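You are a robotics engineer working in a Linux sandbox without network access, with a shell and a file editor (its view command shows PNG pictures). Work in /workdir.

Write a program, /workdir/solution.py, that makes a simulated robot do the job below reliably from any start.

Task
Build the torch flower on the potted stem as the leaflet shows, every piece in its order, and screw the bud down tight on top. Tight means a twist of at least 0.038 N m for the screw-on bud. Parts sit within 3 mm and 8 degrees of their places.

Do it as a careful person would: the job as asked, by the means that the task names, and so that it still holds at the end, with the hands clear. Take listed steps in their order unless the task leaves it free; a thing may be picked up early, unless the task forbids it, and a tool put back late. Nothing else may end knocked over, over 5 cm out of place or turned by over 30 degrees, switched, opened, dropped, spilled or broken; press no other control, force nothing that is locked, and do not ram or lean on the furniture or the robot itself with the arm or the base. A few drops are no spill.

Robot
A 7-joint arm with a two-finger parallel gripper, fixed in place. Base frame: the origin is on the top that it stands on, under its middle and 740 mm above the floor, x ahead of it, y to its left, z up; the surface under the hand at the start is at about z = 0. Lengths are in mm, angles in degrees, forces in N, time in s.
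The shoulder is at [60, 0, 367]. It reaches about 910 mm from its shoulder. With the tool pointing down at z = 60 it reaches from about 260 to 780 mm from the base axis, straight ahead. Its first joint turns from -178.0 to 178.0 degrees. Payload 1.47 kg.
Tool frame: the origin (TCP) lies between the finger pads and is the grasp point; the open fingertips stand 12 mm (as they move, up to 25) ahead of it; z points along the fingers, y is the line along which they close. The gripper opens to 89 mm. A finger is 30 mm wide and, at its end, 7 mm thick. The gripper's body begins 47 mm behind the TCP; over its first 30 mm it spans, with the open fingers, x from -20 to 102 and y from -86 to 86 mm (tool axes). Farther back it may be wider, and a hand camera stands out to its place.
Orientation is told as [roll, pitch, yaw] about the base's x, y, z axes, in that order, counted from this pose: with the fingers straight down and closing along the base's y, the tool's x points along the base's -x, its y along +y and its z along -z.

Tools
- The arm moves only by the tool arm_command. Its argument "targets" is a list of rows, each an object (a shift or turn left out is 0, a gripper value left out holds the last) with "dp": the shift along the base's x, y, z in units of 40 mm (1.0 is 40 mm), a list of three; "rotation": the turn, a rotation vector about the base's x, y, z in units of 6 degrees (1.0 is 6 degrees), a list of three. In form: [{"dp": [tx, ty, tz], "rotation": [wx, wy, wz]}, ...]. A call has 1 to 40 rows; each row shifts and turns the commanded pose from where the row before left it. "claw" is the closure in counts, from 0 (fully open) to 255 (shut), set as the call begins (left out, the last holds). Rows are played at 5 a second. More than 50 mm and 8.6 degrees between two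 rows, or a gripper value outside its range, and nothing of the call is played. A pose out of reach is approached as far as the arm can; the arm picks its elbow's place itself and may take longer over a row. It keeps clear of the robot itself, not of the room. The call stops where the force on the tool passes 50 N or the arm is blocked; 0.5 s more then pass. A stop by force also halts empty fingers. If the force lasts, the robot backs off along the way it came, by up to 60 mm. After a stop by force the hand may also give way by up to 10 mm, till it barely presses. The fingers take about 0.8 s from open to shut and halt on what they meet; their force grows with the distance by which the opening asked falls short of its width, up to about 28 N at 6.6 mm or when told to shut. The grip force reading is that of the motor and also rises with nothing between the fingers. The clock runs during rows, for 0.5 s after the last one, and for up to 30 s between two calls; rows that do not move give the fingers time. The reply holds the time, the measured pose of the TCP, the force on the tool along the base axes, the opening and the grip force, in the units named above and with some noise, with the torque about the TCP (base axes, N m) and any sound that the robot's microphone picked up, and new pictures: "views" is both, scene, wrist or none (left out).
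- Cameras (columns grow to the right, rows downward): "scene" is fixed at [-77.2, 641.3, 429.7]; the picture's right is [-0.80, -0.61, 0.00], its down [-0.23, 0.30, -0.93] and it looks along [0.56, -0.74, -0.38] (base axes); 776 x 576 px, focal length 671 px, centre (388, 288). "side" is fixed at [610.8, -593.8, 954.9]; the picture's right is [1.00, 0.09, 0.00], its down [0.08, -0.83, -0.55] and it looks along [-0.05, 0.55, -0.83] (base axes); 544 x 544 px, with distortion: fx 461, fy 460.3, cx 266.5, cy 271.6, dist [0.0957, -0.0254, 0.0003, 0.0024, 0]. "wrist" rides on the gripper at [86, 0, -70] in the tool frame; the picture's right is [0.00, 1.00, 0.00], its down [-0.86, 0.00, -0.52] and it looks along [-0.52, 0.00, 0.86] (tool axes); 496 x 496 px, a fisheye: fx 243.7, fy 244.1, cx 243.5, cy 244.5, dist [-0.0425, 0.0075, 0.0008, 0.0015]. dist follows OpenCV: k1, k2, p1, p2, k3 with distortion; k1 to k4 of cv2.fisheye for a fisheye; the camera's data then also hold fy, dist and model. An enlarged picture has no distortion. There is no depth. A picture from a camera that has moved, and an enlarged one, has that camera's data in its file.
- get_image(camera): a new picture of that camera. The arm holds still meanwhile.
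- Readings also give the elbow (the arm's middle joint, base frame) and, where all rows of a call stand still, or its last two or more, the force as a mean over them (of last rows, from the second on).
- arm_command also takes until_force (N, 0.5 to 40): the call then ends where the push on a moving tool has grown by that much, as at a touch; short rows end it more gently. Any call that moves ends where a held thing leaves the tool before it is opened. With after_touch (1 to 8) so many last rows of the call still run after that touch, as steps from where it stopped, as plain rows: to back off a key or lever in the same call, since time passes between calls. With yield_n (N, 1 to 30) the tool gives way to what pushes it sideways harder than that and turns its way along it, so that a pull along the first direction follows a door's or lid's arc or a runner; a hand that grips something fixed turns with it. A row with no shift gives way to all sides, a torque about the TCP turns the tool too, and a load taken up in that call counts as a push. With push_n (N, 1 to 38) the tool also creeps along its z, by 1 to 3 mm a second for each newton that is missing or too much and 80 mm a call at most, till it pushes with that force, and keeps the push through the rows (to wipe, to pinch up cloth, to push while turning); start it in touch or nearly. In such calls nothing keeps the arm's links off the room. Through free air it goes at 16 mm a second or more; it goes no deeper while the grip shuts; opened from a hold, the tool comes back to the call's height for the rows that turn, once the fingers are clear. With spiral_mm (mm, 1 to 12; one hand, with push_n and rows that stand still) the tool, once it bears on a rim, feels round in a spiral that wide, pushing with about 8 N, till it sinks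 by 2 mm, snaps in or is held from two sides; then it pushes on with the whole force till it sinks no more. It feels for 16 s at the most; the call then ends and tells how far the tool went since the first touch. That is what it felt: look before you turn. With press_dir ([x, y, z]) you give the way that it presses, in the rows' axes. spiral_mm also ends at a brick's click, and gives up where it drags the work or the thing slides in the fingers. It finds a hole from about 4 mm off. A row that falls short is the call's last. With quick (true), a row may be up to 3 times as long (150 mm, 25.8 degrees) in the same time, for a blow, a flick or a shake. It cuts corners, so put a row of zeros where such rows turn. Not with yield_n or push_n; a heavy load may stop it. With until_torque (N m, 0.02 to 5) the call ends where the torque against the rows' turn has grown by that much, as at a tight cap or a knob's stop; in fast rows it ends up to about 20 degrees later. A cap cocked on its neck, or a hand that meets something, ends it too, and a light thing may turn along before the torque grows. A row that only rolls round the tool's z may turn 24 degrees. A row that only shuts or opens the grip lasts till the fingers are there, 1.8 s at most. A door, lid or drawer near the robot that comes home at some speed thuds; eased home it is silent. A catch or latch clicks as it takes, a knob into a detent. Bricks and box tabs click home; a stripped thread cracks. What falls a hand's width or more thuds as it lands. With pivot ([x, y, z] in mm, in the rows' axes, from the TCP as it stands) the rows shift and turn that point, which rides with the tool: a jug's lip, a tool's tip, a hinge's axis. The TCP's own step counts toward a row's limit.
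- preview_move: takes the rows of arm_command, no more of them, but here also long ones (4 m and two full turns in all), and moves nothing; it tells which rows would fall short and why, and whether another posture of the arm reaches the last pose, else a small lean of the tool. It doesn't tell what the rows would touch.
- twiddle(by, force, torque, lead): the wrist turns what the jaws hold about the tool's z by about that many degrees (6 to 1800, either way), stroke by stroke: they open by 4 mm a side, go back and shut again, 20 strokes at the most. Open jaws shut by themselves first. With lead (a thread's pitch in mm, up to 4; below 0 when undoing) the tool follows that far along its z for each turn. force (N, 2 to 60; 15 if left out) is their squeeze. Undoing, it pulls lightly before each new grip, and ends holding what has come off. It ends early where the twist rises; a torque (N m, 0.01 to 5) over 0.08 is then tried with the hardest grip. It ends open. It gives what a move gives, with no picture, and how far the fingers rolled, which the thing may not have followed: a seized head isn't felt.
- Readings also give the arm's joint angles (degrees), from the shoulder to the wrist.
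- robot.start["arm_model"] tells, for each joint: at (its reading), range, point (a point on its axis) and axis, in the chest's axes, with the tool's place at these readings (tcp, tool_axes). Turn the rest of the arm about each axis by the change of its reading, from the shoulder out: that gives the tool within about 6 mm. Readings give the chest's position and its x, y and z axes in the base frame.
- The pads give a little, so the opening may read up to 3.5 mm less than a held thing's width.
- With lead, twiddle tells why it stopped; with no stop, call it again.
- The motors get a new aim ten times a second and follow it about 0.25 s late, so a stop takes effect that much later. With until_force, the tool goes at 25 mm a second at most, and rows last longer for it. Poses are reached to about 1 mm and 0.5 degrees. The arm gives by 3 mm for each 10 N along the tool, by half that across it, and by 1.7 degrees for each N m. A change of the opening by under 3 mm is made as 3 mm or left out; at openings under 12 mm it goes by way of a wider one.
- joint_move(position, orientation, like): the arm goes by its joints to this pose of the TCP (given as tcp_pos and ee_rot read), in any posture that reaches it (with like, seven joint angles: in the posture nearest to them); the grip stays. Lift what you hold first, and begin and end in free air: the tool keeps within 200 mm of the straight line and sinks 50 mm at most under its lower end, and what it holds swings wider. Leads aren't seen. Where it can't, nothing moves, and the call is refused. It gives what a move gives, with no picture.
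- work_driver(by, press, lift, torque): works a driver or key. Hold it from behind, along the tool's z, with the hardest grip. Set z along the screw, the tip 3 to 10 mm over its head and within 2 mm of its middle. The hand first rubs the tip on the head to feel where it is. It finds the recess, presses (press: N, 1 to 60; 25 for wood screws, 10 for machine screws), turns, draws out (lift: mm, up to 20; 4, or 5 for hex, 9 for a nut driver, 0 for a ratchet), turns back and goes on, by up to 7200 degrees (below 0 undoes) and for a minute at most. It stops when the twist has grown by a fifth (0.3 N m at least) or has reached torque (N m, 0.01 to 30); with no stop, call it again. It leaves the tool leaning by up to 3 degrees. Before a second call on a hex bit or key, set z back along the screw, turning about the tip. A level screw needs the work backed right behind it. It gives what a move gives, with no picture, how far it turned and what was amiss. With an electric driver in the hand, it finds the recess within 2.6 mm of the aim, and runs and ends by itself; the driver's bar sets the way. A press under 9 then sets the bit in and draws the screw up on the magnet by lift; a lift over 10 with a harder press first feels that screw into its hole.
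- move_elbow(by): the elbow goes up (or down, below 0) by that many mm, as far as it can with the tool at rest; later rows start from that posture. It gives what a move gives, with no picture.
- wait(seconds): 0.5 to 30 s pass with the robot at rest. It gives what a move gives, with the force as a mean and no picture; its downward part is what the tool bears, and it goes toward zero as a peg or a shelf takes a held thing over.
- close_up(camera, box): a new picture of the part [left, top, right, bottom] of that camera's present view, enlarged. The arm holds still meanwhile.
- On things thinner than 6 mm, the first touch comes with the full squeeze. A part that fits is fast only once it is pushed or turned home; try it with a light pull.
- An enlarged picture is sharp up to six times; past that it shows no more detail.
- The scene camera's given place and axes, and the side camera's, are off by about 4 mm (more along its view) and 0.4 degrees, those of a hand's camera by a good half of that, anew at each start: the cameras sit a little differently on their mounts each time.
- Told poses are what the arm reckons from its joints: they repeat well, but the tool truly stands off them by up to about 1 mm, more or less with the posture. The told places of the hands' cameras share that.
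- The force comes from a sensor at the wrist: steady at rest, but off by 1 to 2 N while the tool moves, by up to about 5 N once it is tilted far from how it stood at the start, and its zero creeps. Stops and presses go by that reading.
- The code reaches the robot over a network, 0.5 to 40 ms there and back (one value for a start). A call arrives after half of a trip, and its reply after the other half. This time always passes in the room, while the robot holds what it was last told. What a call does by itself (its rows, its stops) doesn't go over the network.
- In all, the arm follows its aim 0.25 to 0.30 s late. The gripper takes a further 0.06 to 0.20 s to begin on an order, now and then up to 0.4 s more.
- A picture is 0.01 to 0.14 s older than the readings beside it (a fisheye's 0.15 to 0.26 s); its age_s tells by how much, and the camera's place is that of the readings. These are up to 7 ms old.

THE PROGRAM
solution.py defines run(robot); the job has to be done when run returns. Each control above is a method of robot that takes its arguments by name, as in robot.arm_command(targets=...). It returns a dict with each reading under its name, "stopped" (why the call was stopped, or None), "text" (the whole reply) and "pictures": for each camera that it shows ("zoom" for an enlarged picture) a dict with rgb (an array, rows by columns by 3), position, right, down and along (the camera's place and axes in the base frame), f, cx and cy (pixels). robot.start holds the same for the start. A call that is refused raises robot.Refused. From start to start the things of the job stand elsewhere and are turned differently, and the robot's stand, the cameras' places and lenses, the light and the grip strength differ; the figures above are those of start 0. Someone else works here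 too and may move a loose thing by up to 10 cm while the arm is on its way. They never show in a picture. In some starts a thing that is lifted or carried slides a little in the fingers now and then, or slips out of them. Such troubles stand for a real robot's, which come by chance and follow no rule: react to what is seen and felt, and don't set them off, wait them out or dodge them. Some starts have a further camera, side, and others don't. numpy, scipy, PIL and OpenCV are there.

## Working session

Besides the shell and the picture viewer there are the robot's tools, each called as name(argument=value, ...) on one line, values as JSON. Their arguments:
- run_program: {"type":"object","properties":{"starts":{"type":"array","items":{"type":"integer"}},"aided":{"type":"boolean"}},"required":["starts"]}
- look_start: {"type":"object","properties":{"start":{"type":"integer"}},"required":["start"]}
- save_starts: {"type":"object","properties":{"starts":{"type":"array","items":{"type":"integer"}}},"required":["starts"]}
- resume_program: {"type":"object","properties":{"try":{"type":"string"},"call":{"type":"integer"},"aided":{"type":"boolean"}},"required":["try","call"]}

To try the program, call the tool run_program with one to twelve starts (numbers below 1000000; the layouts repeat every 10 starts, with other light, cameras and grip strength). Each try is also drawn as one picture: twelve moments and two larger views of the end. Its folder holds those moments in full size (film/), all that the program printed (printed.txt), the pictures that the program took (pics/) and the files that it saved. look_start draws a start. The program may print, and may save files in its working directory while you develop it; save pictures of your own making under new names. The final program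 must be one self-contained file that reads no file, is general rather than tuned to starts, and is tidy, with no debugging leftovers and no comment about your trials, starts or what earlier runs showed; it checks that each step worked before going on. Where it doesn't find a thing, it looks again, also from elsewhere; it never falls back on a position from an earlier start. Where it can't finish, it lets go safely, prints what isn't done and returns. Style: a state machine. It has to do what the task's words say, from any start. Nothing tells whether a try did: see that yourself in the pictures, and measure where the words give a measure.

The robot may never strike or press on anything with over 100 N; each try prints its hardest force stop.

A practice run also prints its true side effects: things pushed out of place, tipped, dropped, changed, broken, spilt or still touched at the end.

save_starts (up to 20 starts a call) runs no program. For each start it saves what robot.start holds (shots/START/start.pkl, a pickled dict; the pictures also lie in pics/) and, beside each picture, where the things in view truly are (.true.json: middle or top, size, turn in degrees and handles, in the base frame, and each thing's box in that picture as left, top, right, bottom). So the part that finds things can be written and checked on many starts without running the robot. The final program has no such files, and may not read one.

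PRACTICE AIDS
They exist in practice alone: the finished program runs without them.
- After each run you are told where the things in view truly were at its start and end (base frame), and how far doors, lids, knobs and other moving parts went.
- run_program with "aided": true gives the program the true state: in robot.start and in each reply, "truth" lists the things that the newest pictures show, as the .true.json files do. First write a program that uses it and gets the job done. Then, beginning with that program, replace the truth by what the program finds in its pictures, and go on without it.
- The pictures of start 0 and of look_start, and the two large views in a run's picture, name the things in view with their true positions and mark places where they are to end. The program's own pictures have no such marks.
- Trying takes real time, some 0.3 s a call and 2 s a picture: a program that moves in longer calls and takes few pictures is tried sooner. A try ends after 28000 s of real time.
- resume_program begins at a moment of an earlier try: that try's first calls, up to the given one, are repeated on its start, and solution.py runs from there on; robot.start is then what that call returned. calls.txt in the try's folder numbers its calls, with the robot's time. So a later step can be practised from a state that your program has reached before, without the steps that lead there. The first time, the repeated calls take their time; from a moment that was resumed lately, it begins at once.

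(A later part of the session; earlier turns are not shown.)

View /workdir/v/scene0.png

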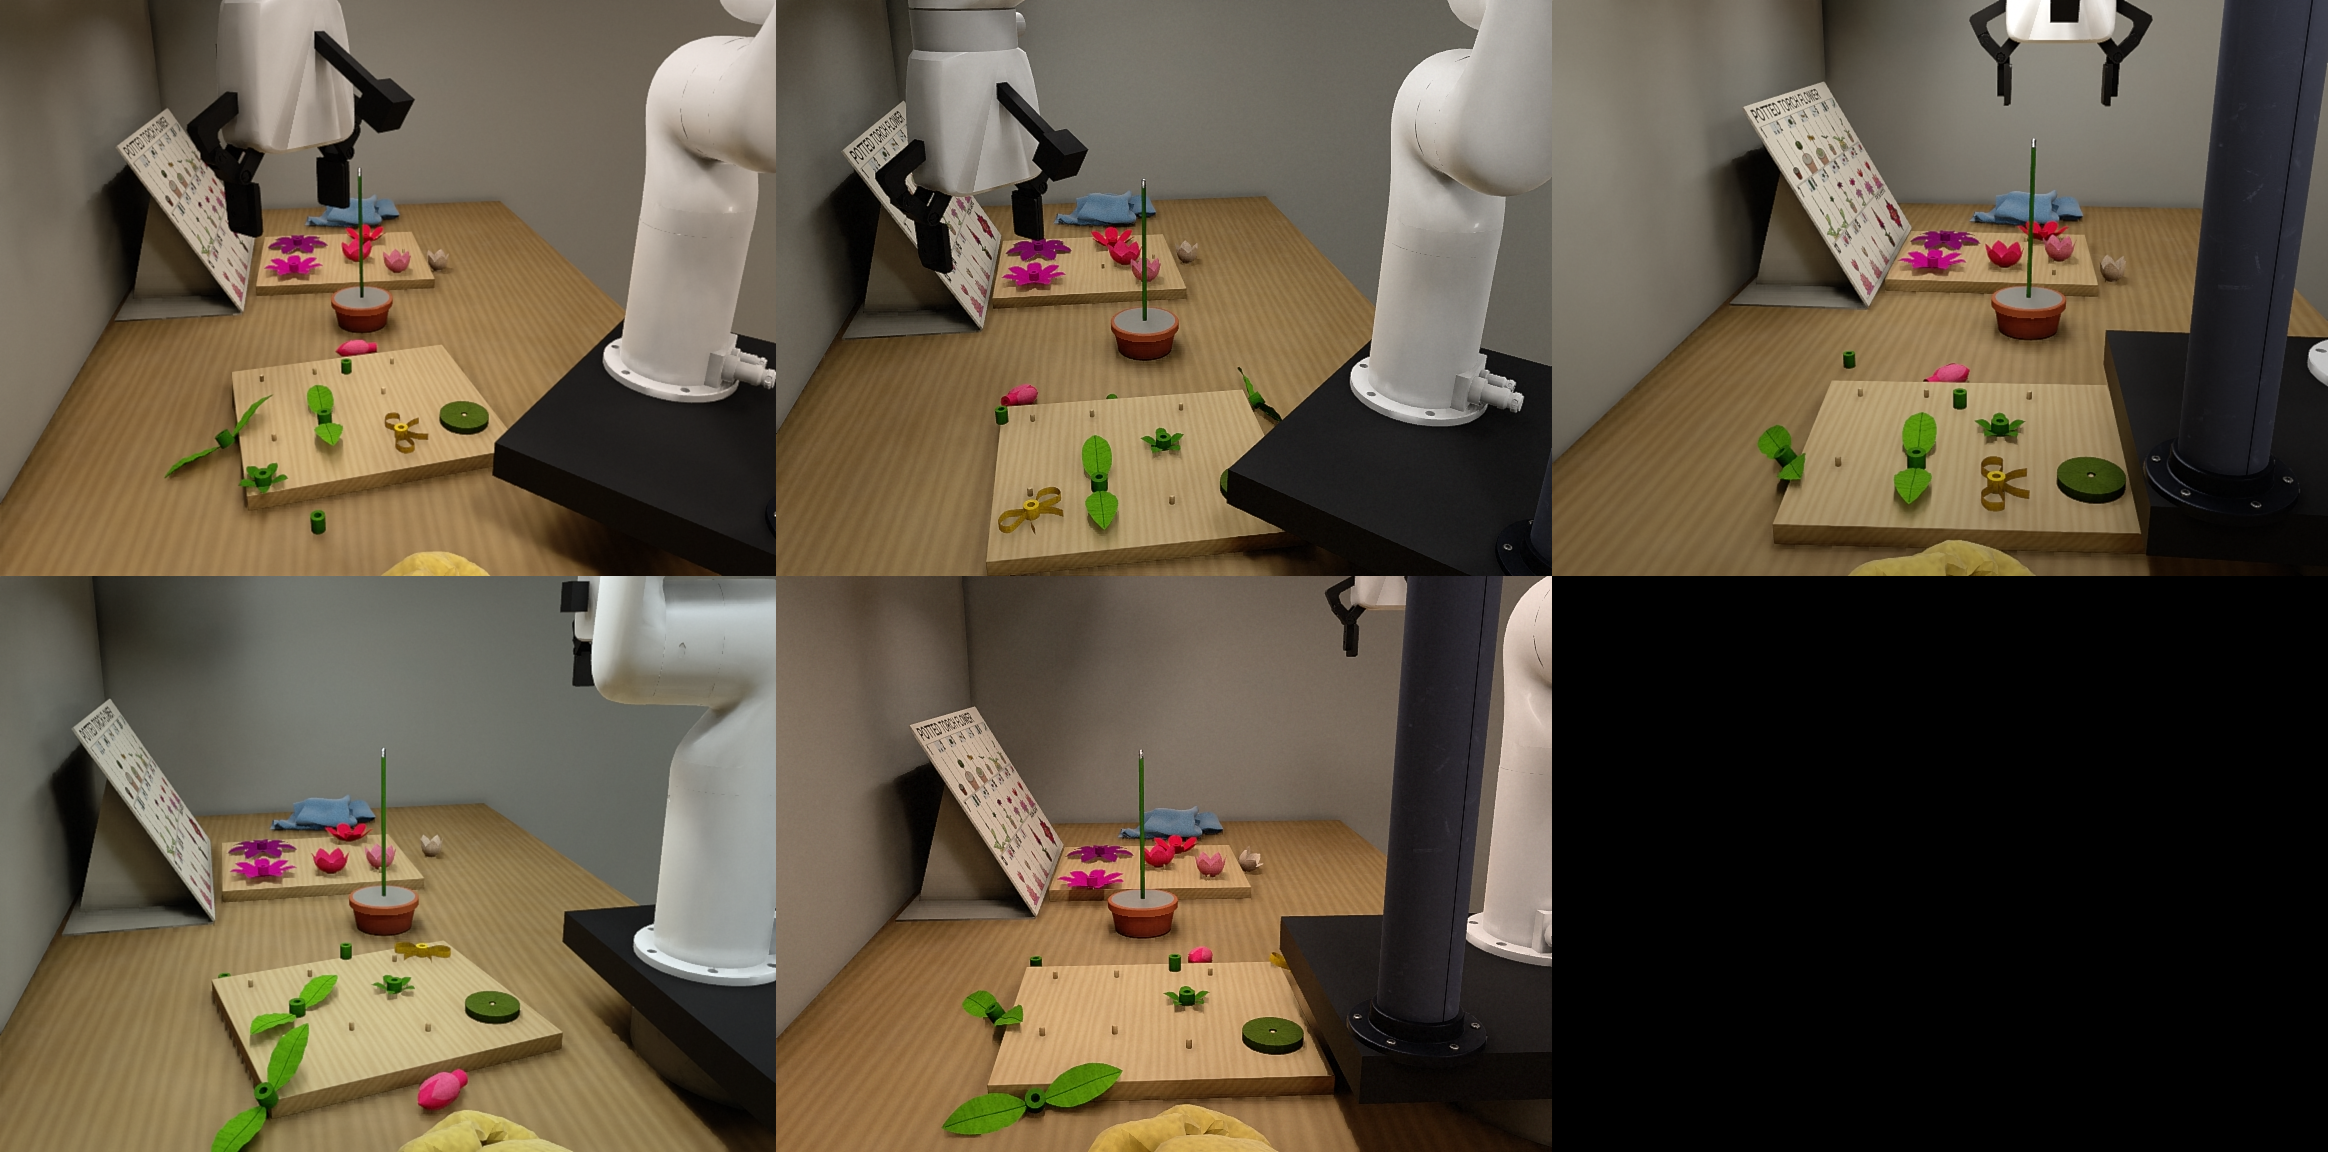

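View /workdir/v/side0.png

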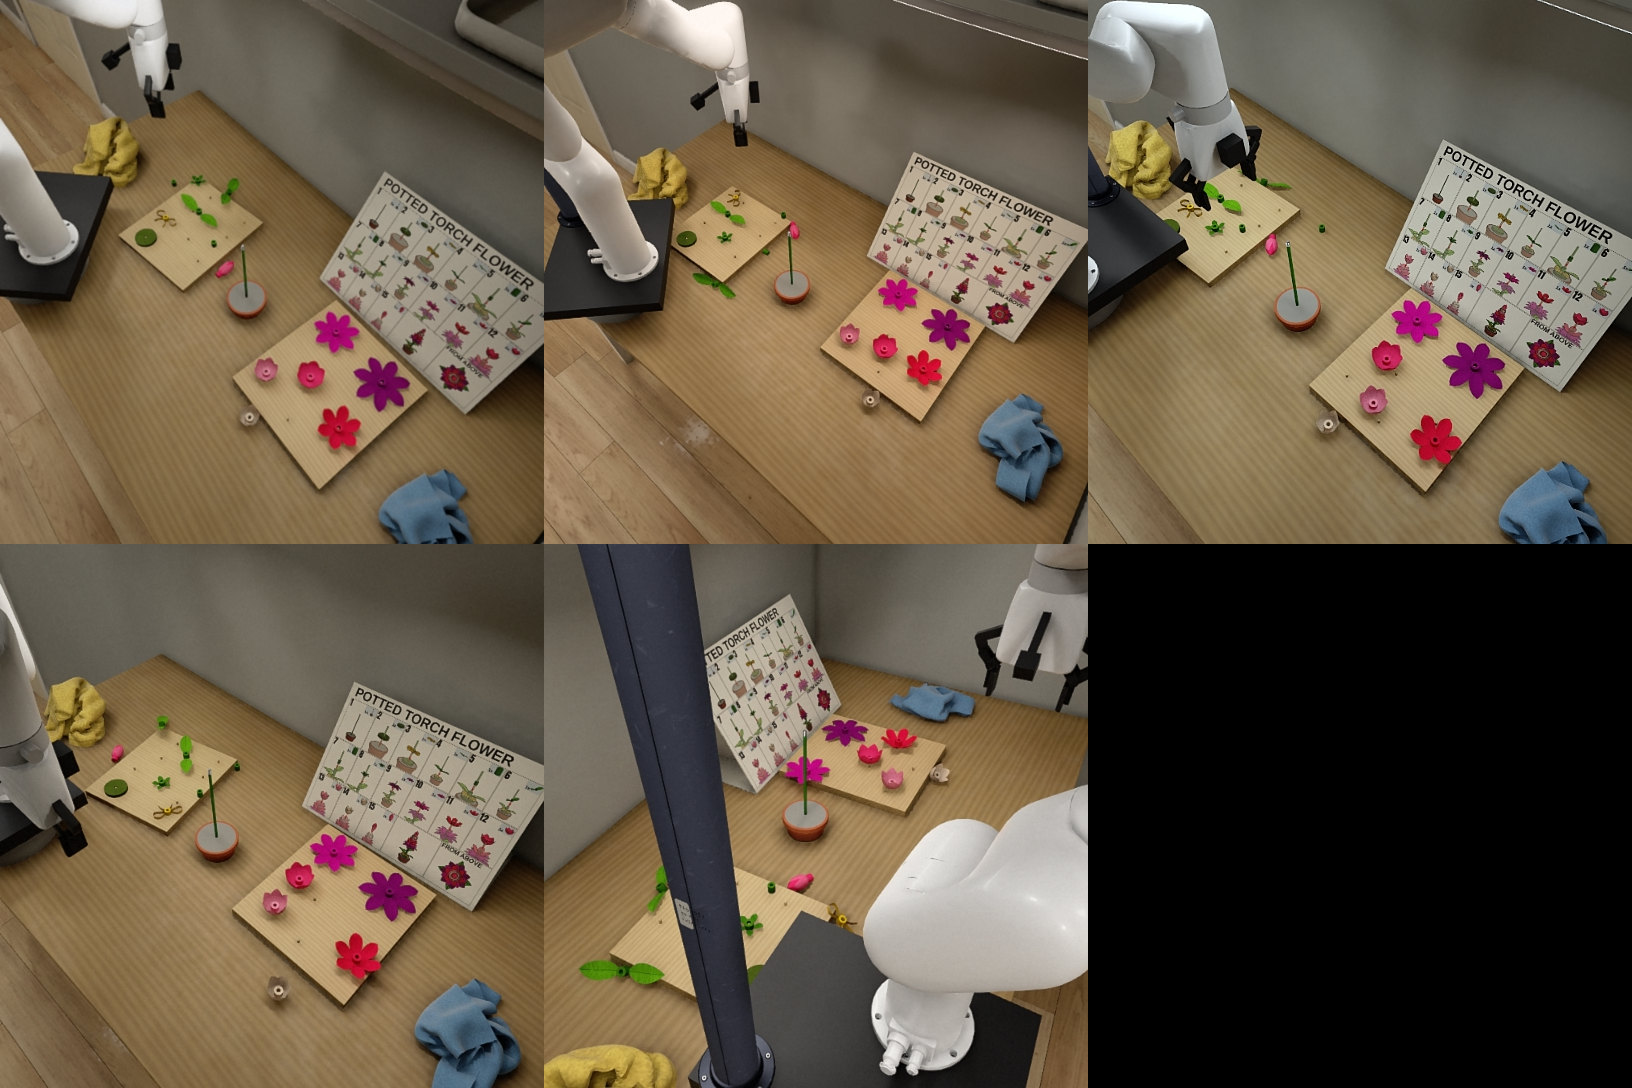

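View /workdir/v/side1.png

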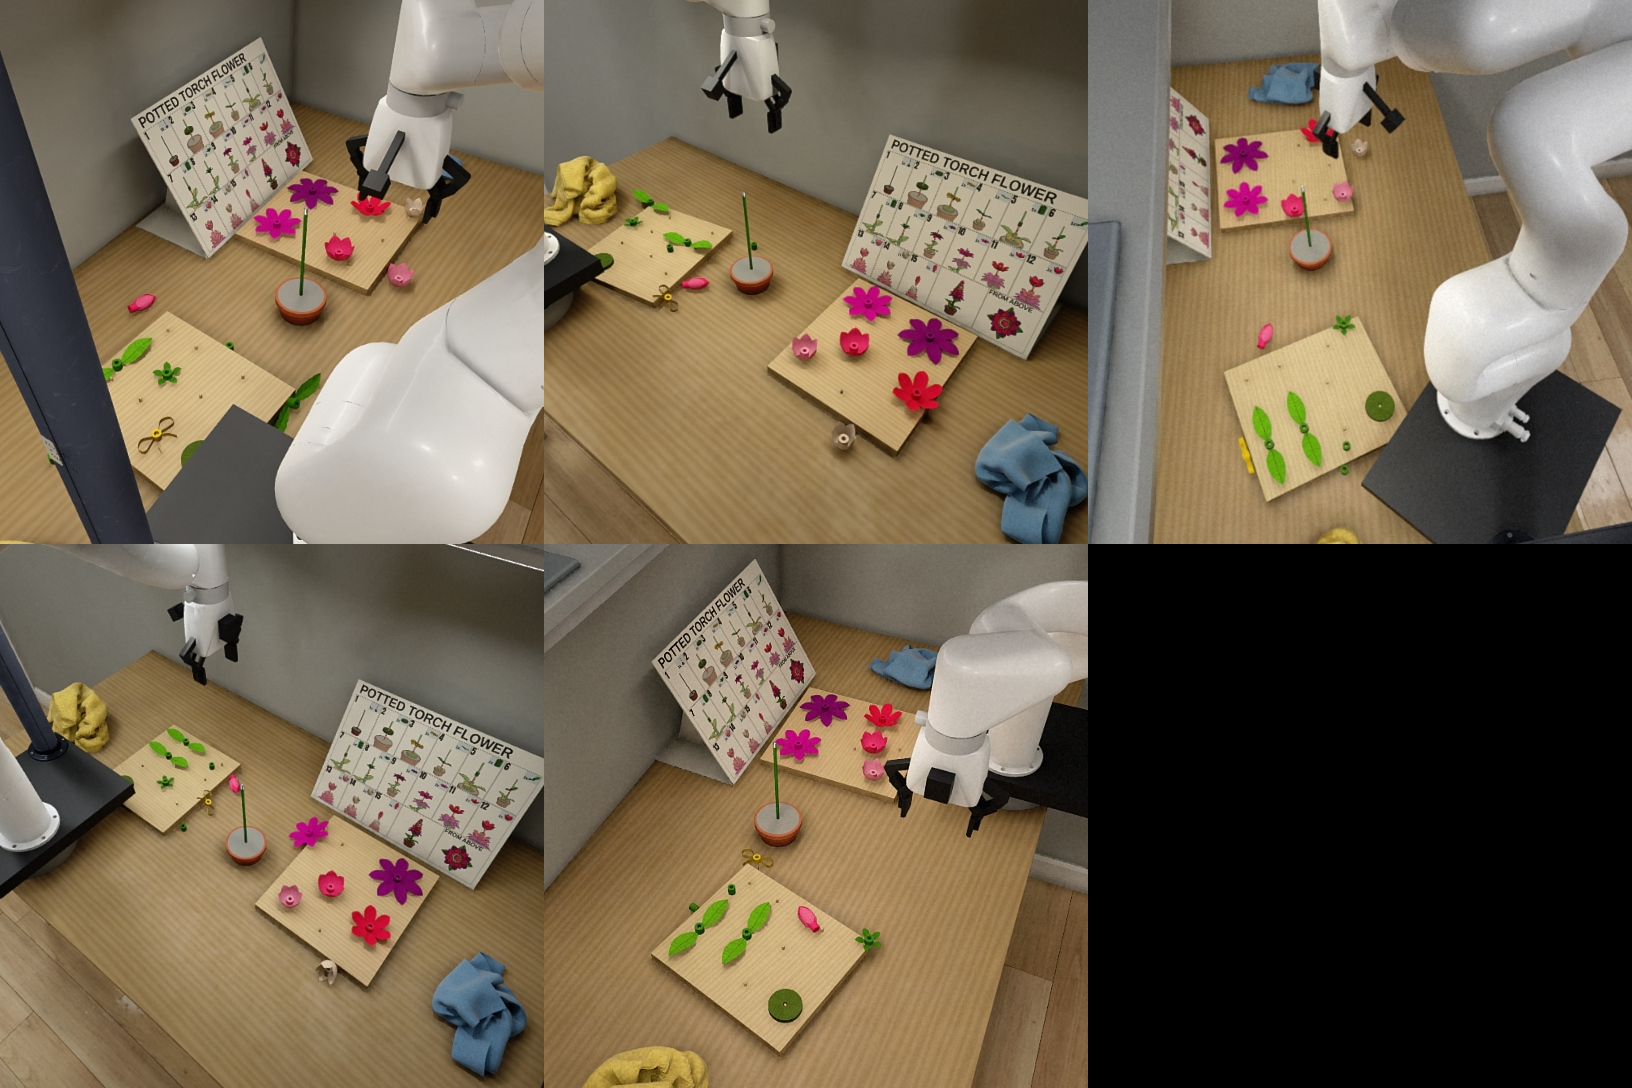

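```bash
cd /workdir; cat > solution.py <<'E'
import numpy as np
def run(robot):
    print([m for m in dir(robot) if not m.startswith('_')])
    print(robot.start.get('truth'))
    for box in ([290,130,544,400],[300,150,430,280],[380,180,510,310],[430,200,544,330],[295,215,425,345],[380,270,520,410]):
        r=robot.close_up(camera='side',box=box)
        z=r['pictures']['zoom']
        print({k:(v if k!='rgb' else v.shape) for k,v in z.items()})
    print(r)
E
```

```text
(no output)
```

run_program(starts=[2], aided=true)

```text
start 2: the program ran to its end; ended at 0 s after 6 calls; force stops 0; side effects: none; picture: runs/002_start2/film.png
truly, at the start (base frame, mm): weighted stem pot middle [390.0, 282.0, 118.0], turned 106.0 degrees; moss disc middle [16.0, 234.0, 23.0], turned 3.0 degrees; ribbon bow middle [2.0, 311.0, 24.0], turned 3.0 degrees; leaf pair middle [47.0, 492.0, 11.0], turned 29.0 degrees; stem sleeve middle [139.0, 348.0, 26.0], turned -101.0 degrees; leaf pair middle [29.0, 375.0, 26.0], turned 3.0 degrees; stem sleeve middle [259.0, 481.0, 8.0], turned 97.0 degrees; calyx middle [95.0, 308.0, 24.0], turned 3.0 degrees; large whorl middle [726.0, 418.0, 26.0], turned 0.0 degrees; medium whorl middle [586.0, 423.0, 26.0], turned 0.0 degrees; small whorl middle [753.0, 257.0, 29.0], turned -88.0 degrees; wide petal cup middle [595.0, 317.0, 35.0], turned 81.0 degrees; medium petal cup middle [634.0, 235.0, 35.0], turned 144.0 degrees; narrow petal cup middle [597.0, 157.0, 17.0], turned -124.0 degrees; screw-on bud middle [215.0, 365.0, 12.0], turned 45.0 degrees; greenery board middle [71.0, 337.0, 13.0], turned 3.0 degrees
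truly, at the end (base frame, mm): weighted stem pot middle [390.0, 282.0, 118.0], turned 106.0 degrees; moss disc middle [16.0, 234.0, 23.0], turned 3.0 degrees; ribbon bow middle [2.0, 311.0, 24.0], turned 3.0 degrees; leaf pair middle [47.0, 492.0, 11.0], turned 29.0 degrees; stem sleeve middle [139.0, 348.0, 26.0], turned -101.0 degrees; leaf pair middle [29.0, 375.0, 26.0], turned 3.0 degrees; stem sleeve middle [259.0, 481.0, 8.0], turned 97.0 degrees; calyx middle [95.0, 308.0, 24.0], turned 3.0 degrees; large whorl middle [726.0, 418.0, 26.0], turned 0.0 degrees; medium whorl middle [586.0, 423.0, 26.0], turned 0.0 degrees; small whorl middle [753.0, 257.0, 29.0], turned -88.0 degrees; wide petal cup middle [595.0, 317.0, 35.0], turned 81.0 degrees; medium petal cup middle [634.0, 235.0, 35.0], turned 144.0 degrees; narrow petal cup middle [597.0, 157.0, 17.0], turned -124.0 degrees; screw-on bud middle [215.0, 365.0, 12.0], turned 45.0 degrees; greenery board middle [71.0, 337.0, 13.0], turned 3.0 degrees
0], 'size': [45.0, 47.0, 12.0], 'yaw': 3.0, 'tilt': 0, 'foot_top_z': [18.0, 30.0]}, {'name': 'large whorl', 'centre': [726.0, 418.0, 26.0], 'size': [115.0, 118.0, 15.0], 'yaw': 0.0, 'tilt': 0, 'foot_top_z': [18.0, 33.0]}, {'name': 'medium whorl', 'centre': [586.0, 423.0, 26.0], 'size': [100.0, 102.0, 15.0], 'yaw': 0.0, 'tilt': 0, 'foot_top_z': [18.0, 33.0]}, {'name': 'small whorl', 'centre': [753.0, 257.0, 29.0], 'size': [88.0, 76.0, 23.0], 'yaw': -88.0, 'tilt': 0, 'foot_top_z': [18.0, 41.0]}, {'name': 'wide petal cup', 'centre': [595.0, 317.0, 35.0], 'size': [60.0, 55.0, 34.0], 'yaw': 81.0, 'tilt': 0, 'foot_top_z': [18.0, 52.0]}, {'name': 'medium petal cup', 'centre': [634.0, 235.0, 35.0], 'size': [52.0, 47.0, 35.0], 'yaw': 144.0, 'tilt': 0, 'foot_top_z': [18.0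, 53.0]}, {'name': 'narrow petal cup', 'centre': [597.0, 157.0, 17.0], 'size': [41.0, 41.0, 35.0], 'yaw': -124.0, 'tilt': 0, 'foot_top_z': [0.0, 35.0]}, {'name': 'screw-on bud', 'centre': [215.0, 365.0, 12.0], 'size': [24.0, 24.0, 56.0], 'yaw': 45.0, 'tilt': 88, 'foot_top_z': [-6.0, 30.0]}, {'name': 'greenery board', 'centre': [71.0, 337.0, 13.0], 'size': [244.0, 280.0, 26.0], 'yaw': 3.0, 'tilt': 0, 'foot_top_z': [0.0, 26.0]}], 'pictures': {'zoom': {'position': array([862.5, -66.5, 915.7]), 'right': array([0.7363, 0.6767, 0.    ]), 'down': array([ 0.5375, -0.5849, -0.6074]), 'along': array([-0.411 ,  0.4472, -0.7944]), 'f': 2058.9, 'cx': -434.0, 'cy': 6.2, 'age_s': 0.029, 'rgb': array([[[191, 189, 178],
        [187, 186, 175],
        [182, 182, 170],
        ...,
        [158, 158, 147],
        [157, 156, 146],
        [156, 156, 145]],

       [[181, 180, 169],
        [182, 182, 170],
        [183, 183, 171],
        ...,
        [157, 155, 146],
        [156, 155, 144],
        [156, 155, 144]],

       [[183, 183, 170],
        [184, 184, 171],
        [183, 182, 170],
        ...,
        [158, 157, 146],
        [157, 155, 145],
        [157, 156, 145]],

       ...,

       [[177, 159, 118],
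        [179, 161, 121],
        [181, 163, 124],
        ...,
        [113,  94,  59],
        [111,  91,  57],
        [112,  91,  57]],

       [[175, 156, 116],
        [178, 159, 120],
        [180, 161, 122],
        ...,
        [116,  95,  61],
        [114,  94,  60],
        [111,  92,  56]],

       [[175, 155, 116],
        [175, 156, 116],
        [178, 160, 120],
        ...,
        [117,  96,  62],
        [115,  95,  60],
        [114,  95,  59]]], shape=(544, 544, 3), dtype=uint8)}}}
```

```bash
cd /workdir; ls -R runs/002_start2; cut -c1-400 runs/002_start2/printed.txt | head -20; cat runs/002_start2/calls.txt; python3 -c "
import cv2,numpy as np,glob
fs=sorted(glob.glob('runs/002_start2/pics/*zoom*.png'));print(fs)
ims=[cv2.resize(cv2.imread(f),(544,544)) for f in fs]
cv2.imwrite('v/a.png',np.vstack([np.hstack(ims[:3]),np.hstack(ims[3:6])]))
"
```

```text
runs/002_start2:
calls.txt
film
film.png
pics
printed.txt
solution.py

runs/002_start2/film:
00_0s.png
01_0s.png
02_0s.png
03_0s.png
04_0s.png
05_0s.png
06_0s.png
07_0s.png
08_0s.png
09_0s.png
10_0s.png
11_0s.png

runs/002_start2/pics:
000_scene.json
000_scene.png
000_side.json
000_side.png
000_wrist.json
000_wrist.png
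001_zoom.json
001_zoom.png
002_zoom.json
002_zoom.png
003_zoom.json
003_zoom.png
004_zoom.json
004_zoom.png
005_zoom.json
005_zoom.png
006_zoom.json
006_zoom.png
['Refused', 'start']
[{'name': 'weighted stem pot', 'centre': [390.0, 282.0, 118.0], 'size': [92.0, 92.0, 237.0], 'yaw': 106.0, 'tilt': 0, 'foot_top_z': [0.0, 237.0]}, {'name': 'moss disc', 'centre': [16.0, 234.0, 23.0], 'size': [54.0, 54.0, 9.0], 'yaw': 3.0, 'tilt': 0, 'foot_top_z': [18.0, 27.0]}, {'name': 'ribbon bow', 'centre': [2.0, 311.0, 24.0], 'size': [64.0, 19.0, 12.0], 'yaw': 3.0, 'tilt': 0, 'foot_top_z': [18
{'position': array([862.5, -66.5, 915.7]), 'right': array([0.7363, 0.6767, 0.    ]), 'down': array([ 0.5375, -0.5849, -0.6074]), 'along': array([-0.411 ,  0.4472, -0.7944]), 'f': 1062.3, 'cx': -7.7, 'cy': 285.1, 'age_s': 0.039, 'rgb': (544, 544, 3)}
{'position': array([862.5, -66.5, 915.7]), 'right': array([0.7363, 0.6767, 0.    ]), 'down': array([ 0.5375, -0.5849, -0.6074]), 'along': array([-0.411 ,  0.4472, -0.7944]), 'f': 2202.8, 'cx': -137.4, 'cy': 508.5, 'age_s': 0.026, 'rgb': (544, 544, 3)}
{'position': array([862.5, -66.5, 915.7]), 'right': array([0.7363, 0.6767, 0.    ]), 'down': array([ 0.5375, -0.5849, -0.6074]), 'along': array([-0.411 ,  0.4472, -0.7944]), 'f': 2208.2, 'cx': -466.3, 'cy': 383.0, 'age_s': 0.046, 'rgb': (544, 544, 3)}
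{'position': array([862.5, -66.5, 915.7]), 'right': array([0.7363, 0.6767, 0.    ]), 'down': array([ 0.5375, -0.5849, -0.6074]), 'along': array([-0.411 ,  0.4472, -0.7944]), 'f': 2217.8, 'cx': -607.8, 'cy': 299.7, 'age_s': 0.032, 'rgb': (544, 544, 3)}
{'position': array([862.5, -66.5, 915.7]), 'right': array([0.7363, 0.6767, 0.    ]), 'down': array([ 0.5375, -0.5849, -0.6074]), 'along': array([-0.411 ,  0.4472, -0.7944]), 'f': 2197.4, 'cx': -116.2, 'cy': 236.9, 'age_s': 0.042, 'rgb': (544, 544, 3)}
{'position': array([862.5, -66.5, 915.7]), 'right': array([0.7363, 0.6767, 0.    ]), 'down': array([ 0.5375, -0.5849, -0.6074]), 'along': array([-0.411 ,  0.4472, -0.7944]), 'f': 2058.9, 'cx': -434.0, 'cy': 6.2, 'age_s': 0.029, 'rgb': (544, 544, 3)}
{'stopped': None, 'text': '3.92 times; it has an f, cx and cy of its own', '3.92 times; it has an f, cx and cy of its own': '', 'truth': [{'name': 'weighted stem pot', 'centre': [390.0, 282.0, 118.0], 'size': [92.0, 92.0, 237.0], 'yaw': 106.0, 'tilt': 0, 'foot_top_z': [0.0, 237.0]}, {'name': 'moss disc', 'centre': [16.0, 234.0, 23.0], 'size': [54.0, 54.0, 9.0], 'yaw': 3.0, 'tilt': 0, 'foot_top_z':
        [187, 186, 175],
        [182, 182, 170],
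        ...,
        [158, 158, 147],
        [157, 156, 146],
        [156, 156, 145]],

       [[181, 180, 169],
        [182, 182, 170],
        [183, 183, 171],
        ...,
1 0.1 s close_up
2 0.1 s close_up
3 0.1 s close_up
4 0.1 s close_up
5 0.1 s close_up
6 0.1 s close_up
['runs/002_start2/pics/001_zoom.png', 'runs/002_start2/pics/002_zoom.png', 'runs/002_start2/pics/003_zoom.png', 'runs/002_start2/pics/004_zoom.png', 'runs/002_start2/pics/005_zoom.png', 'runs/002_start2/pics/006_zoom.png']
```

View /workdir/v/a.png

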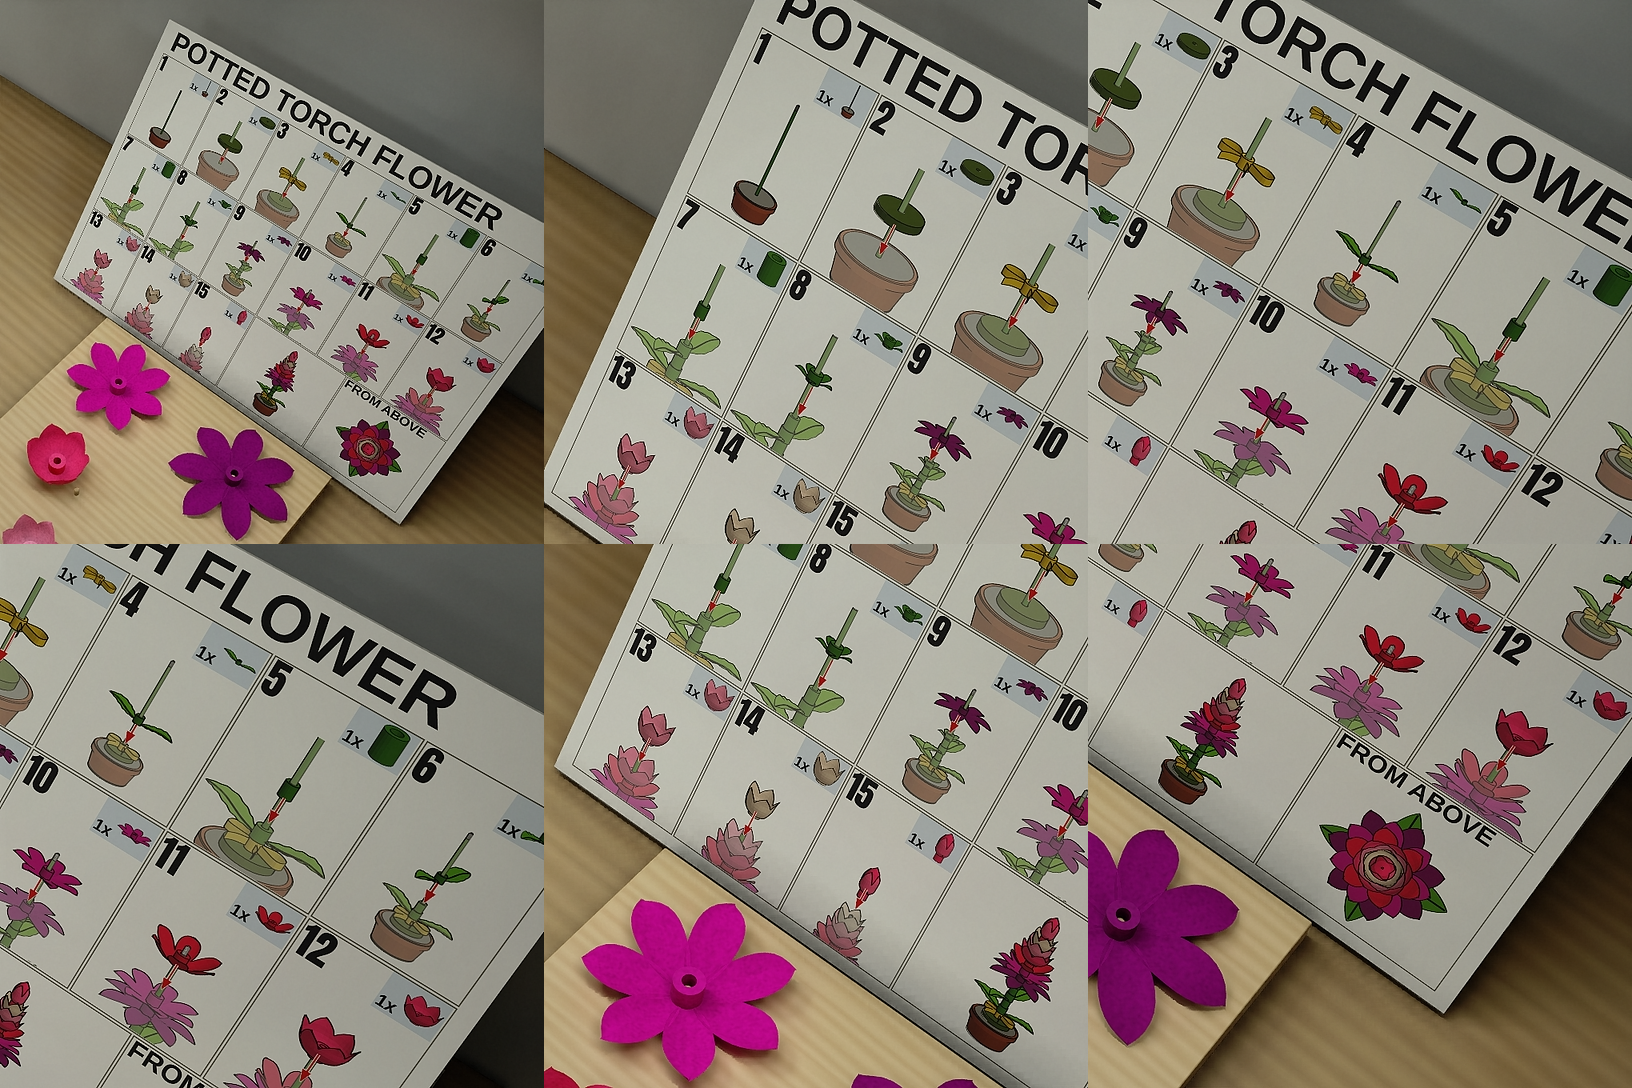

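View /workdir/runs/002_start2/film.png

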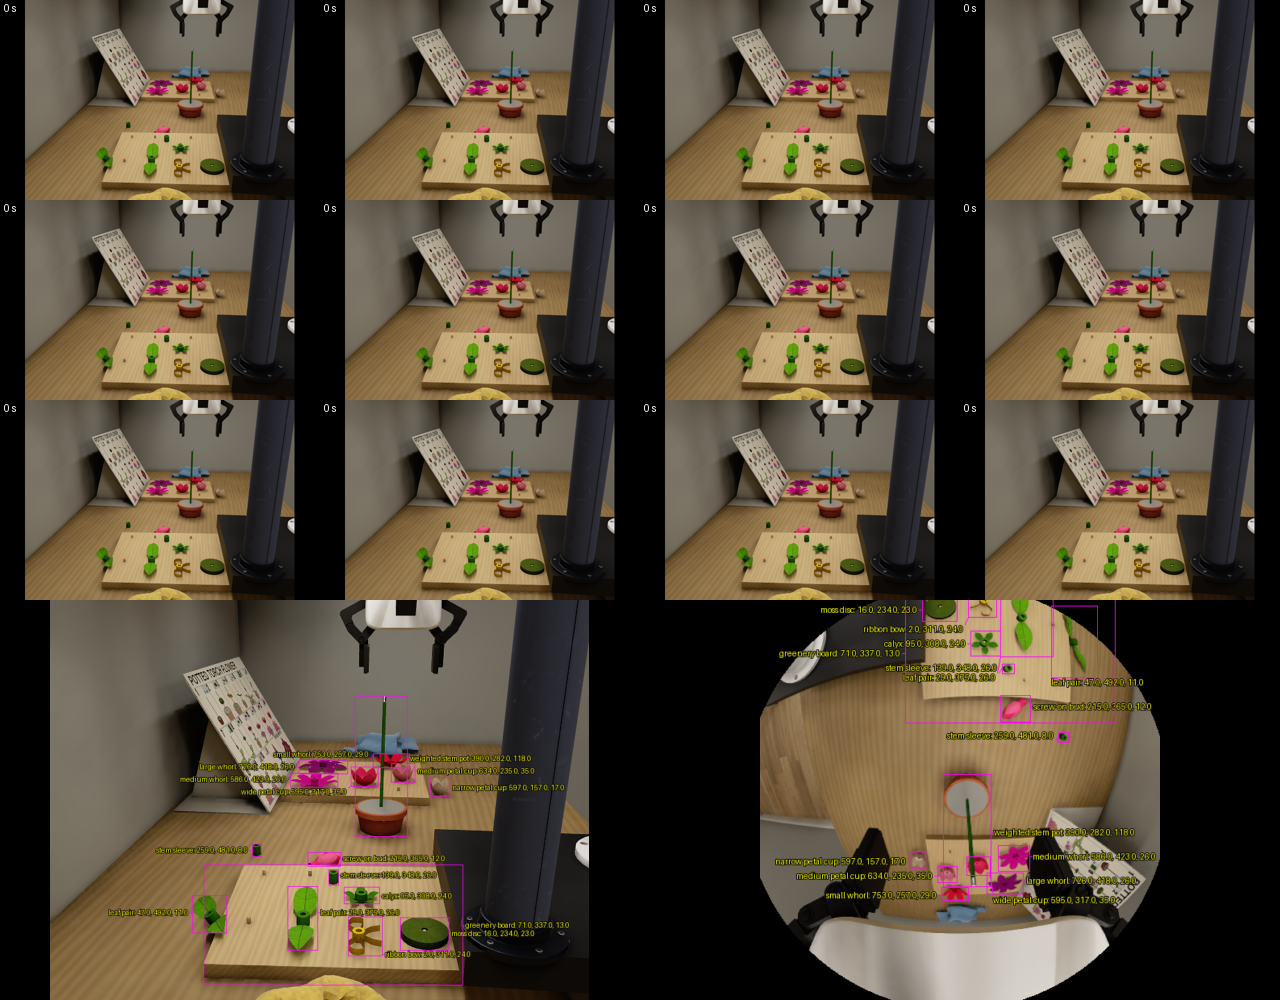

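```bash
cd /workdir; mkdir -p dev; cat > dev/base.py <<'E'
import math, pickle, time
import numpy as np, cv2
from scipy.spatial.transform import Rotation as Rot
np.set_printoptions(precision=2, suppress=True, linewidth=160)
R0 = np.diag([-1.0, 1.0, -1.0])
UP = np.array([0, 0, 1.0])
def unit(v):
    v = np.asarray(v, float); return v / np.linalg.norm(v)
def rotv(v): return cv2.Rodrigues(np.asarray(v, float))[0]
def logr(R): return Rot.from_matrix(R).as_rotvec()
def rpy2R(e): return Rot.from_euler('xyz', e, degrees=True).as_matrix() @ R0
def R2rpy(R): return Rot.from_matrix(R @ R0).as_euler('xyz', degrees=True)
def toolR(yaw, lean=0.0):
    """yaw: heading of the tool's -x; lean>0 fingers point along heading (camera low)"""
    return rotv([0,0,math.radians(yaw)]) @ rotv([0,-math.radians(lean),0]) @ R0
CAM_P = np.array([86., 0, -70]); 
_a = math.asin(0.5177)
CAM_R = np.array([[0,1,0],[-math.cos(_a),0,-math.sin(_a)],[-math.sin(_a),0,math.cos(_a)]]).T
class Arm:
    def __init__(s, start):
        m = start['arm_model']; c = np.array(start['chest position'])
        s.q0 = np.radians(m['at']); s.lim = np.radians(m['range'])
        s.pt = np.array(m['point']) + c; s.ax = np.array([unit(a) for a in m['axis']])
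        s.p0 = np.array(m['tcp']) + c
        u,_,vt = np.linalg.svd(np.array(m['tool_axes']).T); s.R0 = u@vt
    def fk(s, q):
        R = np.eye(3); t = np.zeros(3); P=[]; A=[]
        for i in range(7):
            p = R@s.pt[i]+t; a = R@s.ax[i]; P.append(p); A.append(a)
            Q = rotv(a*(q[i]-s.q0[i])); R = Q@R; t = Q@(t-p)+p
        return R@s.p0+t, R@s.R0, np.array(P), np.array(A)
    def ik(s, p, R, q, pref=None, n=60):
        q = np.array(q,float)
        for it in range(n):
            pp,RR,P,A = s.fk(q)
            e = np.r_[(p-pp)/300, logr(R@RR.T)]
            J = np.vstack([np.cross(A,pp-P).T/300, A.T])
            Ji = J.T@np.linalg.inv(J@J.T+1e-3*np.eye(6))
            d = Ji@e
            if pref is not None and it<n-15: d += (np.eye(7)-Ji@J)@(0.3*(pref-q)*np.array([0,0,1,0,.1,0,0]))
            d *= min(1, 0.5/max(abs(d).max(),1e-9))
            q = np.clip(q+d, s.lim[:,0]+.03, s.lim[:,1]-.03)
            if abs(d).max()<1e-4: break
        pp,RR,P,A = s.fk(q)
        return q, np.linalg.norm(p-pp), np.degrees(np.linalg.norm(logr(R@RR.T)))
    def solve(s,p,R):
        az = math.atan2(p[1],p[0]-60); out=[]
        for j5,j6 in ((0,1),(0,-.5),(2,1),(-2,1)):
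            for j7 in (-2,0,2):
                q,e,a = s.ik(p,R,[az,.2,0,1.3,j5,j6,j7],np.zeros(7))
                if e<1 and a<.3: out.append((abs(q[2])+.5*abs(q[4])+.2*abs(q[6]),q))
        return min(out,key=lambda x:x[0])[1] if out else None
class Cam:
    def __init__(s, d):
        s.p = np.array(d['position'],float)
        u,_,vt = np.linalg.svd(np.array([d['right'],d['down'],d['along']]).T); s.R = u@vt
        s.f = np.array([d['f'], d.get('fy',d['f'])]); s.c = np.array([d['cx'],d['cy']])
        s.model = d.get('model'); s.dist = np.array(d.get('dist',[0,0,0,0,0]),float)
        s.rgb = d.get('rgb')
    def proj(s, X):
        X = (np.asarray(X,float)-s.p)@s.R
        if s.model=='fisheye':
            r = np.hypot(X[...,0],X[...,1])+1e-9; t = np.arctan2(r,X[...,2]); k=s.dist; t2=t*t
            u = X[...,:2]*(t*(1+t2*(k[0]+t2*(k[1]+t2*(k[2]+t2*k[3]))))/r)[...,None]
        else:
            u = X[...,:2]/X[...,2:]
            if s.model:
                k1,k2,p1,p2,k3=s.dist; x,y=u[...,0],u[...,1]; r2=x*x+y*y; g=1+r2*(k1+r2*(k2+r2*k3))
                u=np.stack([x*g+2*p1*x*y+p2*(r2+2*x*x), y*g+p1*(r2+2*y*y)+2*p2*x*y],-1)
        return u*s.f+s.c
    def ray(s, uv):
        u=(np.asarray(uv,float)-s.c)/s.f
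        if s.model=='fisheye':
            r=np.linalg.norm(u,axis=-1)+1e-9; t=r.copy(); k=s.dist
            for _ in range(8):
                t2=t*t; t=r/(1+t2*(k[0]+t2*(k[1]+t2*(k[2]+t2*k[3]))))
            d=np.concatenate([u*(np.sin(t)/r)[...,None],np.cos(t)[...,None]],-1)
        else:
            if s.model:
                u=cv2.undistortPoints(u.reshape(-1,1,2),np.eye(3),s.dist).reshape(u.shape)
            d=np.concatenate([u,np.ones(u.shape[:-1]+(1,))],-1); d/=np.linalg.norm(d,axis=-1,keepdims=True)
        return d@s.R.T
    def onz(s,uv,z):
        d=s.ray(uv); return s.p+d*((z-s.p[2])/d[...,2:])
class Dev:
    def __init__(s, robot, start0=None):
        s.r=robot; s.last=robot.start; s.arm=Arm(robot.start) if 'arm_model' in robot.start else None
        s.wr=None
        if 'wrist' in robot.start.get('pictures',{}): s.wr=dict(robot.start['pictures']['wrist'])
        s.log=[]
    def up(s,r):
        if 'tcp_pos' in r: s.last=r
        return r
    @property
    def p(s): return np.array(s.last['tcp_pos'])
    @property
    def R(s): return rpy2R(s.last['ee_rot'])
    def jm(s,p,R):
        q=s.arm.solve(np.array(p,float),R)
        if q is None: print('no ik',p,R2rpy(R)); return None
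        try:
            r=s.up(s.r.joint_move(position=list(map(float,p)),orientation=R2rpy(R).tolist(),like=np.degrees(q).tolist()))
        except s.r.Refused as e:
            print('refused',p,e); return None
        print('jm',r['time'],np.array(p),s.p-p,np.degrees(logr(s.R@R.T)),r['joint angles'],np.degrees(q).round(),r['stopped'])
        return r
    def rows(s,p,R,step=40,ang=7):
        d=np.array(p,float)-s.p; w=np.degrees(logr(R@s.R.T))
        n=max(1,int(math.ceil(max(np.linalg.norm(d)/step,np.linalg.norm(w)/ang))))
        return [{'dp':(d/n/40).tolist(),'rotation':(w/n/6).tolist()}]*n
    def mv(s,p,R=None,step=40,ang=7,hold=0,**k):
        R=s.R if R is None else R
        r=s.up(s.r.arm_command(targets=s.rows(p,R,step,ang)+[{}]*hold,**k))
        print('mv',r['time'],np.array(p),s.p-p,np.degrees(logr(s.R@R.T)),'F',r['force'],'w',r['grip_width'],r['stopped'],r.get('sound',''))
        return r
    def grip(s,c):
        r=s.up(s.r.arm_command(targets=[{}],claw=int(c))); print('grip',c,r['grip_width'],r['grasp_force'],r['force'],r['time']); return r
    def wcam(s):
        d=dict(s.wr); R=s.R@CAM_R
        d.update(position=s.p+s.R@CAM_P,right=R[:,0],down=R[:,1],along=R[:,2]); return Cam(d)
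    def zoom(s,X,rad,cam='wrist',tag=''):
        c=s.wcam() if cam=='wrist' else Cam(s.fixed[cam])
        u=c.proj(X); h=max(c.f[0]*rad/np.linalg.norm(np.array(X)-c.p),20)
        box=[int(u[0]-h),int(u[1]-h),int(u[0]+h),int(u[1]+h)]
        try: r=s.r.close_up(camera=cam,box=box)
        except s.r.Refused as e:
            print('refused',box,e); return None
        s.log.append(dict(tag=tag,pic=r['pictures']['zoom'],last={k:v for k,v in s.last.items() if k not in('pictures',)},truth=r.get('truth'),box=box))
        return r
    def pic(s,cam='wrist',tag=''):
        r=s.r.get_image(camera=cam)
        s.log.append(dict(tag=tag,pic=r['pictures'][cam],last={k:v for k,v in s.last.items() if k not in('pictures',)},truth=r.get('truth')))
        return r
    def lookpose(s,X,dist,az,el):
        """camera at dist from X, looking along heading az, elevation el (90 = straight down)"""
        R=toolR(az, 90-el-math.degrees(_a))
        C=R@CAM_R
        return np.array(X,float)-C[:,2]*dist-R@CAM_P, R
    def save(s,name='log.pkl'): pickle.dump(s.log,open(name,'wb'))
E
cat > dev/t0.py <<'E'
exec(open('/workdir/dev/base.py').read())
s=pickle.load(open('shots/2/start.pkl','rb'))
a=Arm(s)
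for i in range(10):
    t=pickle.load(open(f'shots/{i}/start.pkl','rb'))
    p,R,P,A=a.fk(np.radians(t['joint angles'])); print(p-t['tcp_pos'],R2rpy(R),t['ee_rot'], t['joint angles'])
    c=Cam(t['pictures']['wrist']); Rt=rpy2R(t['ee_rot']); print('   ',Rt.T@(c.p-t['tcp_pos']), np.degrees(logr(CAM_R.T@Rt.T@c.R)), c.f,c.c,c.dist,c.model,c.rgb.shape)
print(a.fk(np.zeros(7)))
c=Cam(s['pictures']['side'])
for uv in [(297,270),(473,390)]: print(c.onz(uv,0))
E
python3 dev/t0.py
```

```text
[ 0.04 -0.37 -0.34] [-0.19  0.12  0.  ] [-0.2, 0.0, 0.1] [41.8, -17.9, 7.8, 140.7, 2.8, 57.3, -132.3]
    [ 85.3   0.4 -70.3] [0.   0.14 0.04] [243.7 244.1] [243.5 244.5] [-0.04  0.01  0.    0.  ] fisheye (496, 496, 3)
[ 0.32 -0.06  0.47] [-0.02 -0.09 -0.03] [-0.1, 0.0, 0.0] [37.2, -10.2, 5.8, 138.0, 1.2, 52.1, -137.8]
    [ 85.2    0.38 -70.  ] [0.03 0.16 0.05] [243.7 244.1] [243.5 244.5] [-0.04  0.01  0.    0.  ] fisheye (496, 496, 3)
[-0.34  0.19  0.05] [ 0.08 -0.03 -0.07] [0.0, 0.0, -0.1] [43.9, -24.5, 7.0, 145.2, 3.4, 59.1, -131.4]
    [ 85.2    0.45 -70.1 ] [-0.03  0.06 -0.03] [243.7 244.1] [243.5 244.5] [-0.04  0.01  0.    0.  ] fisheye (496, 496, 3)
[ 0.32 -0.16  0.36] [-0.04 -0.   -0.02] [0.0, 0.0, 0.0] [-106.5, -14.8, 5.8, 134.0, 1.7, 60.7, 78.3]
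    [ 85.6   0.7 -70.1] [ 0.08 -0.05 -0.01] [243.7 244.1] [243.5 244.5] [-0.04  0.01  0.    0.  ] fisheye (496, 496, 3)
[-0.2  -0.35 -0.56] [-0.12  0.01 -0.15] [-0.1, 0.0, -0.1] [83.9, -42.7, -63.0, 123.9, -37.8, 81.2, -144.4]
    [ 86.2    0.13 -70.  ] [-0.05  0.08  0.06] [243.7 244.1] [243.5 244.5] [-0.04  0.01  0.    0.  ] fisheye (496, 496, 3)
[-0.48 -0.04 -0.23] [-0.12  0.03 -0.  ] [-0.1, 0.0, 0.0] [94.1, -28.7, -67.6, 132.0, -29.9, 63.3, -136.2]
    [ 86.2    0.08 -69.8 ] [-0.09 -0.04  0.04] [243.7 244.1] [243.5 244.5] [-0.04  0.01  0.    0.  ] fisheye (496, 496, 3)
[-0.52 -0.44 -0.37] [-0.  0.  0.] [0.0, 0.0, 0.0] [-38.5, 0.6, -1.1, 113.6, 0.0, 65.8, 140.4]
    [ 85.3   0.3 -70.1] [-0.08 -0.05 -0.13] [243.7 244.1] [243.5 244.5] [-0.04  0.01  0.    0.  ] fisheye (496, 496, 3)
[ 0.2  -0.42  0.49] [ 0.08 -0.05 -0.05] [0.1, 0.0, 0.0] [-31.2, 4.6, 4.2, 119.1, -0.3, 56.3, 153.2]
    [ 85.9    0.72 -70.  ] [ 0.06 -0.05  0.01] [243.7 244.1] [243.5 244.5] [-0.04  0.01  0.    0.  ] fisheye (496, 496, 3)
[-0.34  0.3   0.52] [0.21 0.   0.15] [0.1, 0.0, 0.1] [63.6, -0.2, 6.9, 117.5, 0.1, 62.5, -109.7]
    [ 84.9   -0.03 -70.1 ] [ 0.01 -0.03  0.05] [243.7 244.1] [243.5 244.5] [-0.04  0.01  0.    0.  ] fisheye (496, 496, 3)
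[-0.37  0.03  0.02] [ 0.06 -0.02 -0.  ] [0.0, 0.0, 0.0] [-94.7, -51.6, 70.3, 128.9, 48.7, 79.4, 133.5]
    [ 86.4   0.1 -70.2] [0.1  0.05 0.  ] [243.7 244.1] [243.5 244.5] [-0.04  0.01  0.    0.  ] fisheye (496, 496, 3)
(array([ -40.94,   -0.13, 1249.35]), array([[-1.,  0.,  0.],
       [-0., -1.,  0.],
       [ 0.,  0.,  1.]]), array([[  59.9 ,   -0.1 ,  367.  ],
       [  59.9 ,   -0.1 ,  367.  ],
       [  59.94,   -0.13,  659.98],
       [ 112.47,   -0.08,  660.06],
       [  35.05,   -0.14, 1002.57],
       [  35.05,   -0.14, 1002.57],
       [ -40.93,   -0.14, 1099.55]]), array([[ 0.,  0.,  1.],
       [-0.,  1.,  0.],
       [ 0., -0.,  1.],
       [-0.,  1.,  0.],
       [ 0., -0.,  1.],
       [-0.,  1.,  0.],
       [ 0.,  0.,  1.]]))
[435.14 497.7    0.  ]
[854.51 503.73   0.  ]
```

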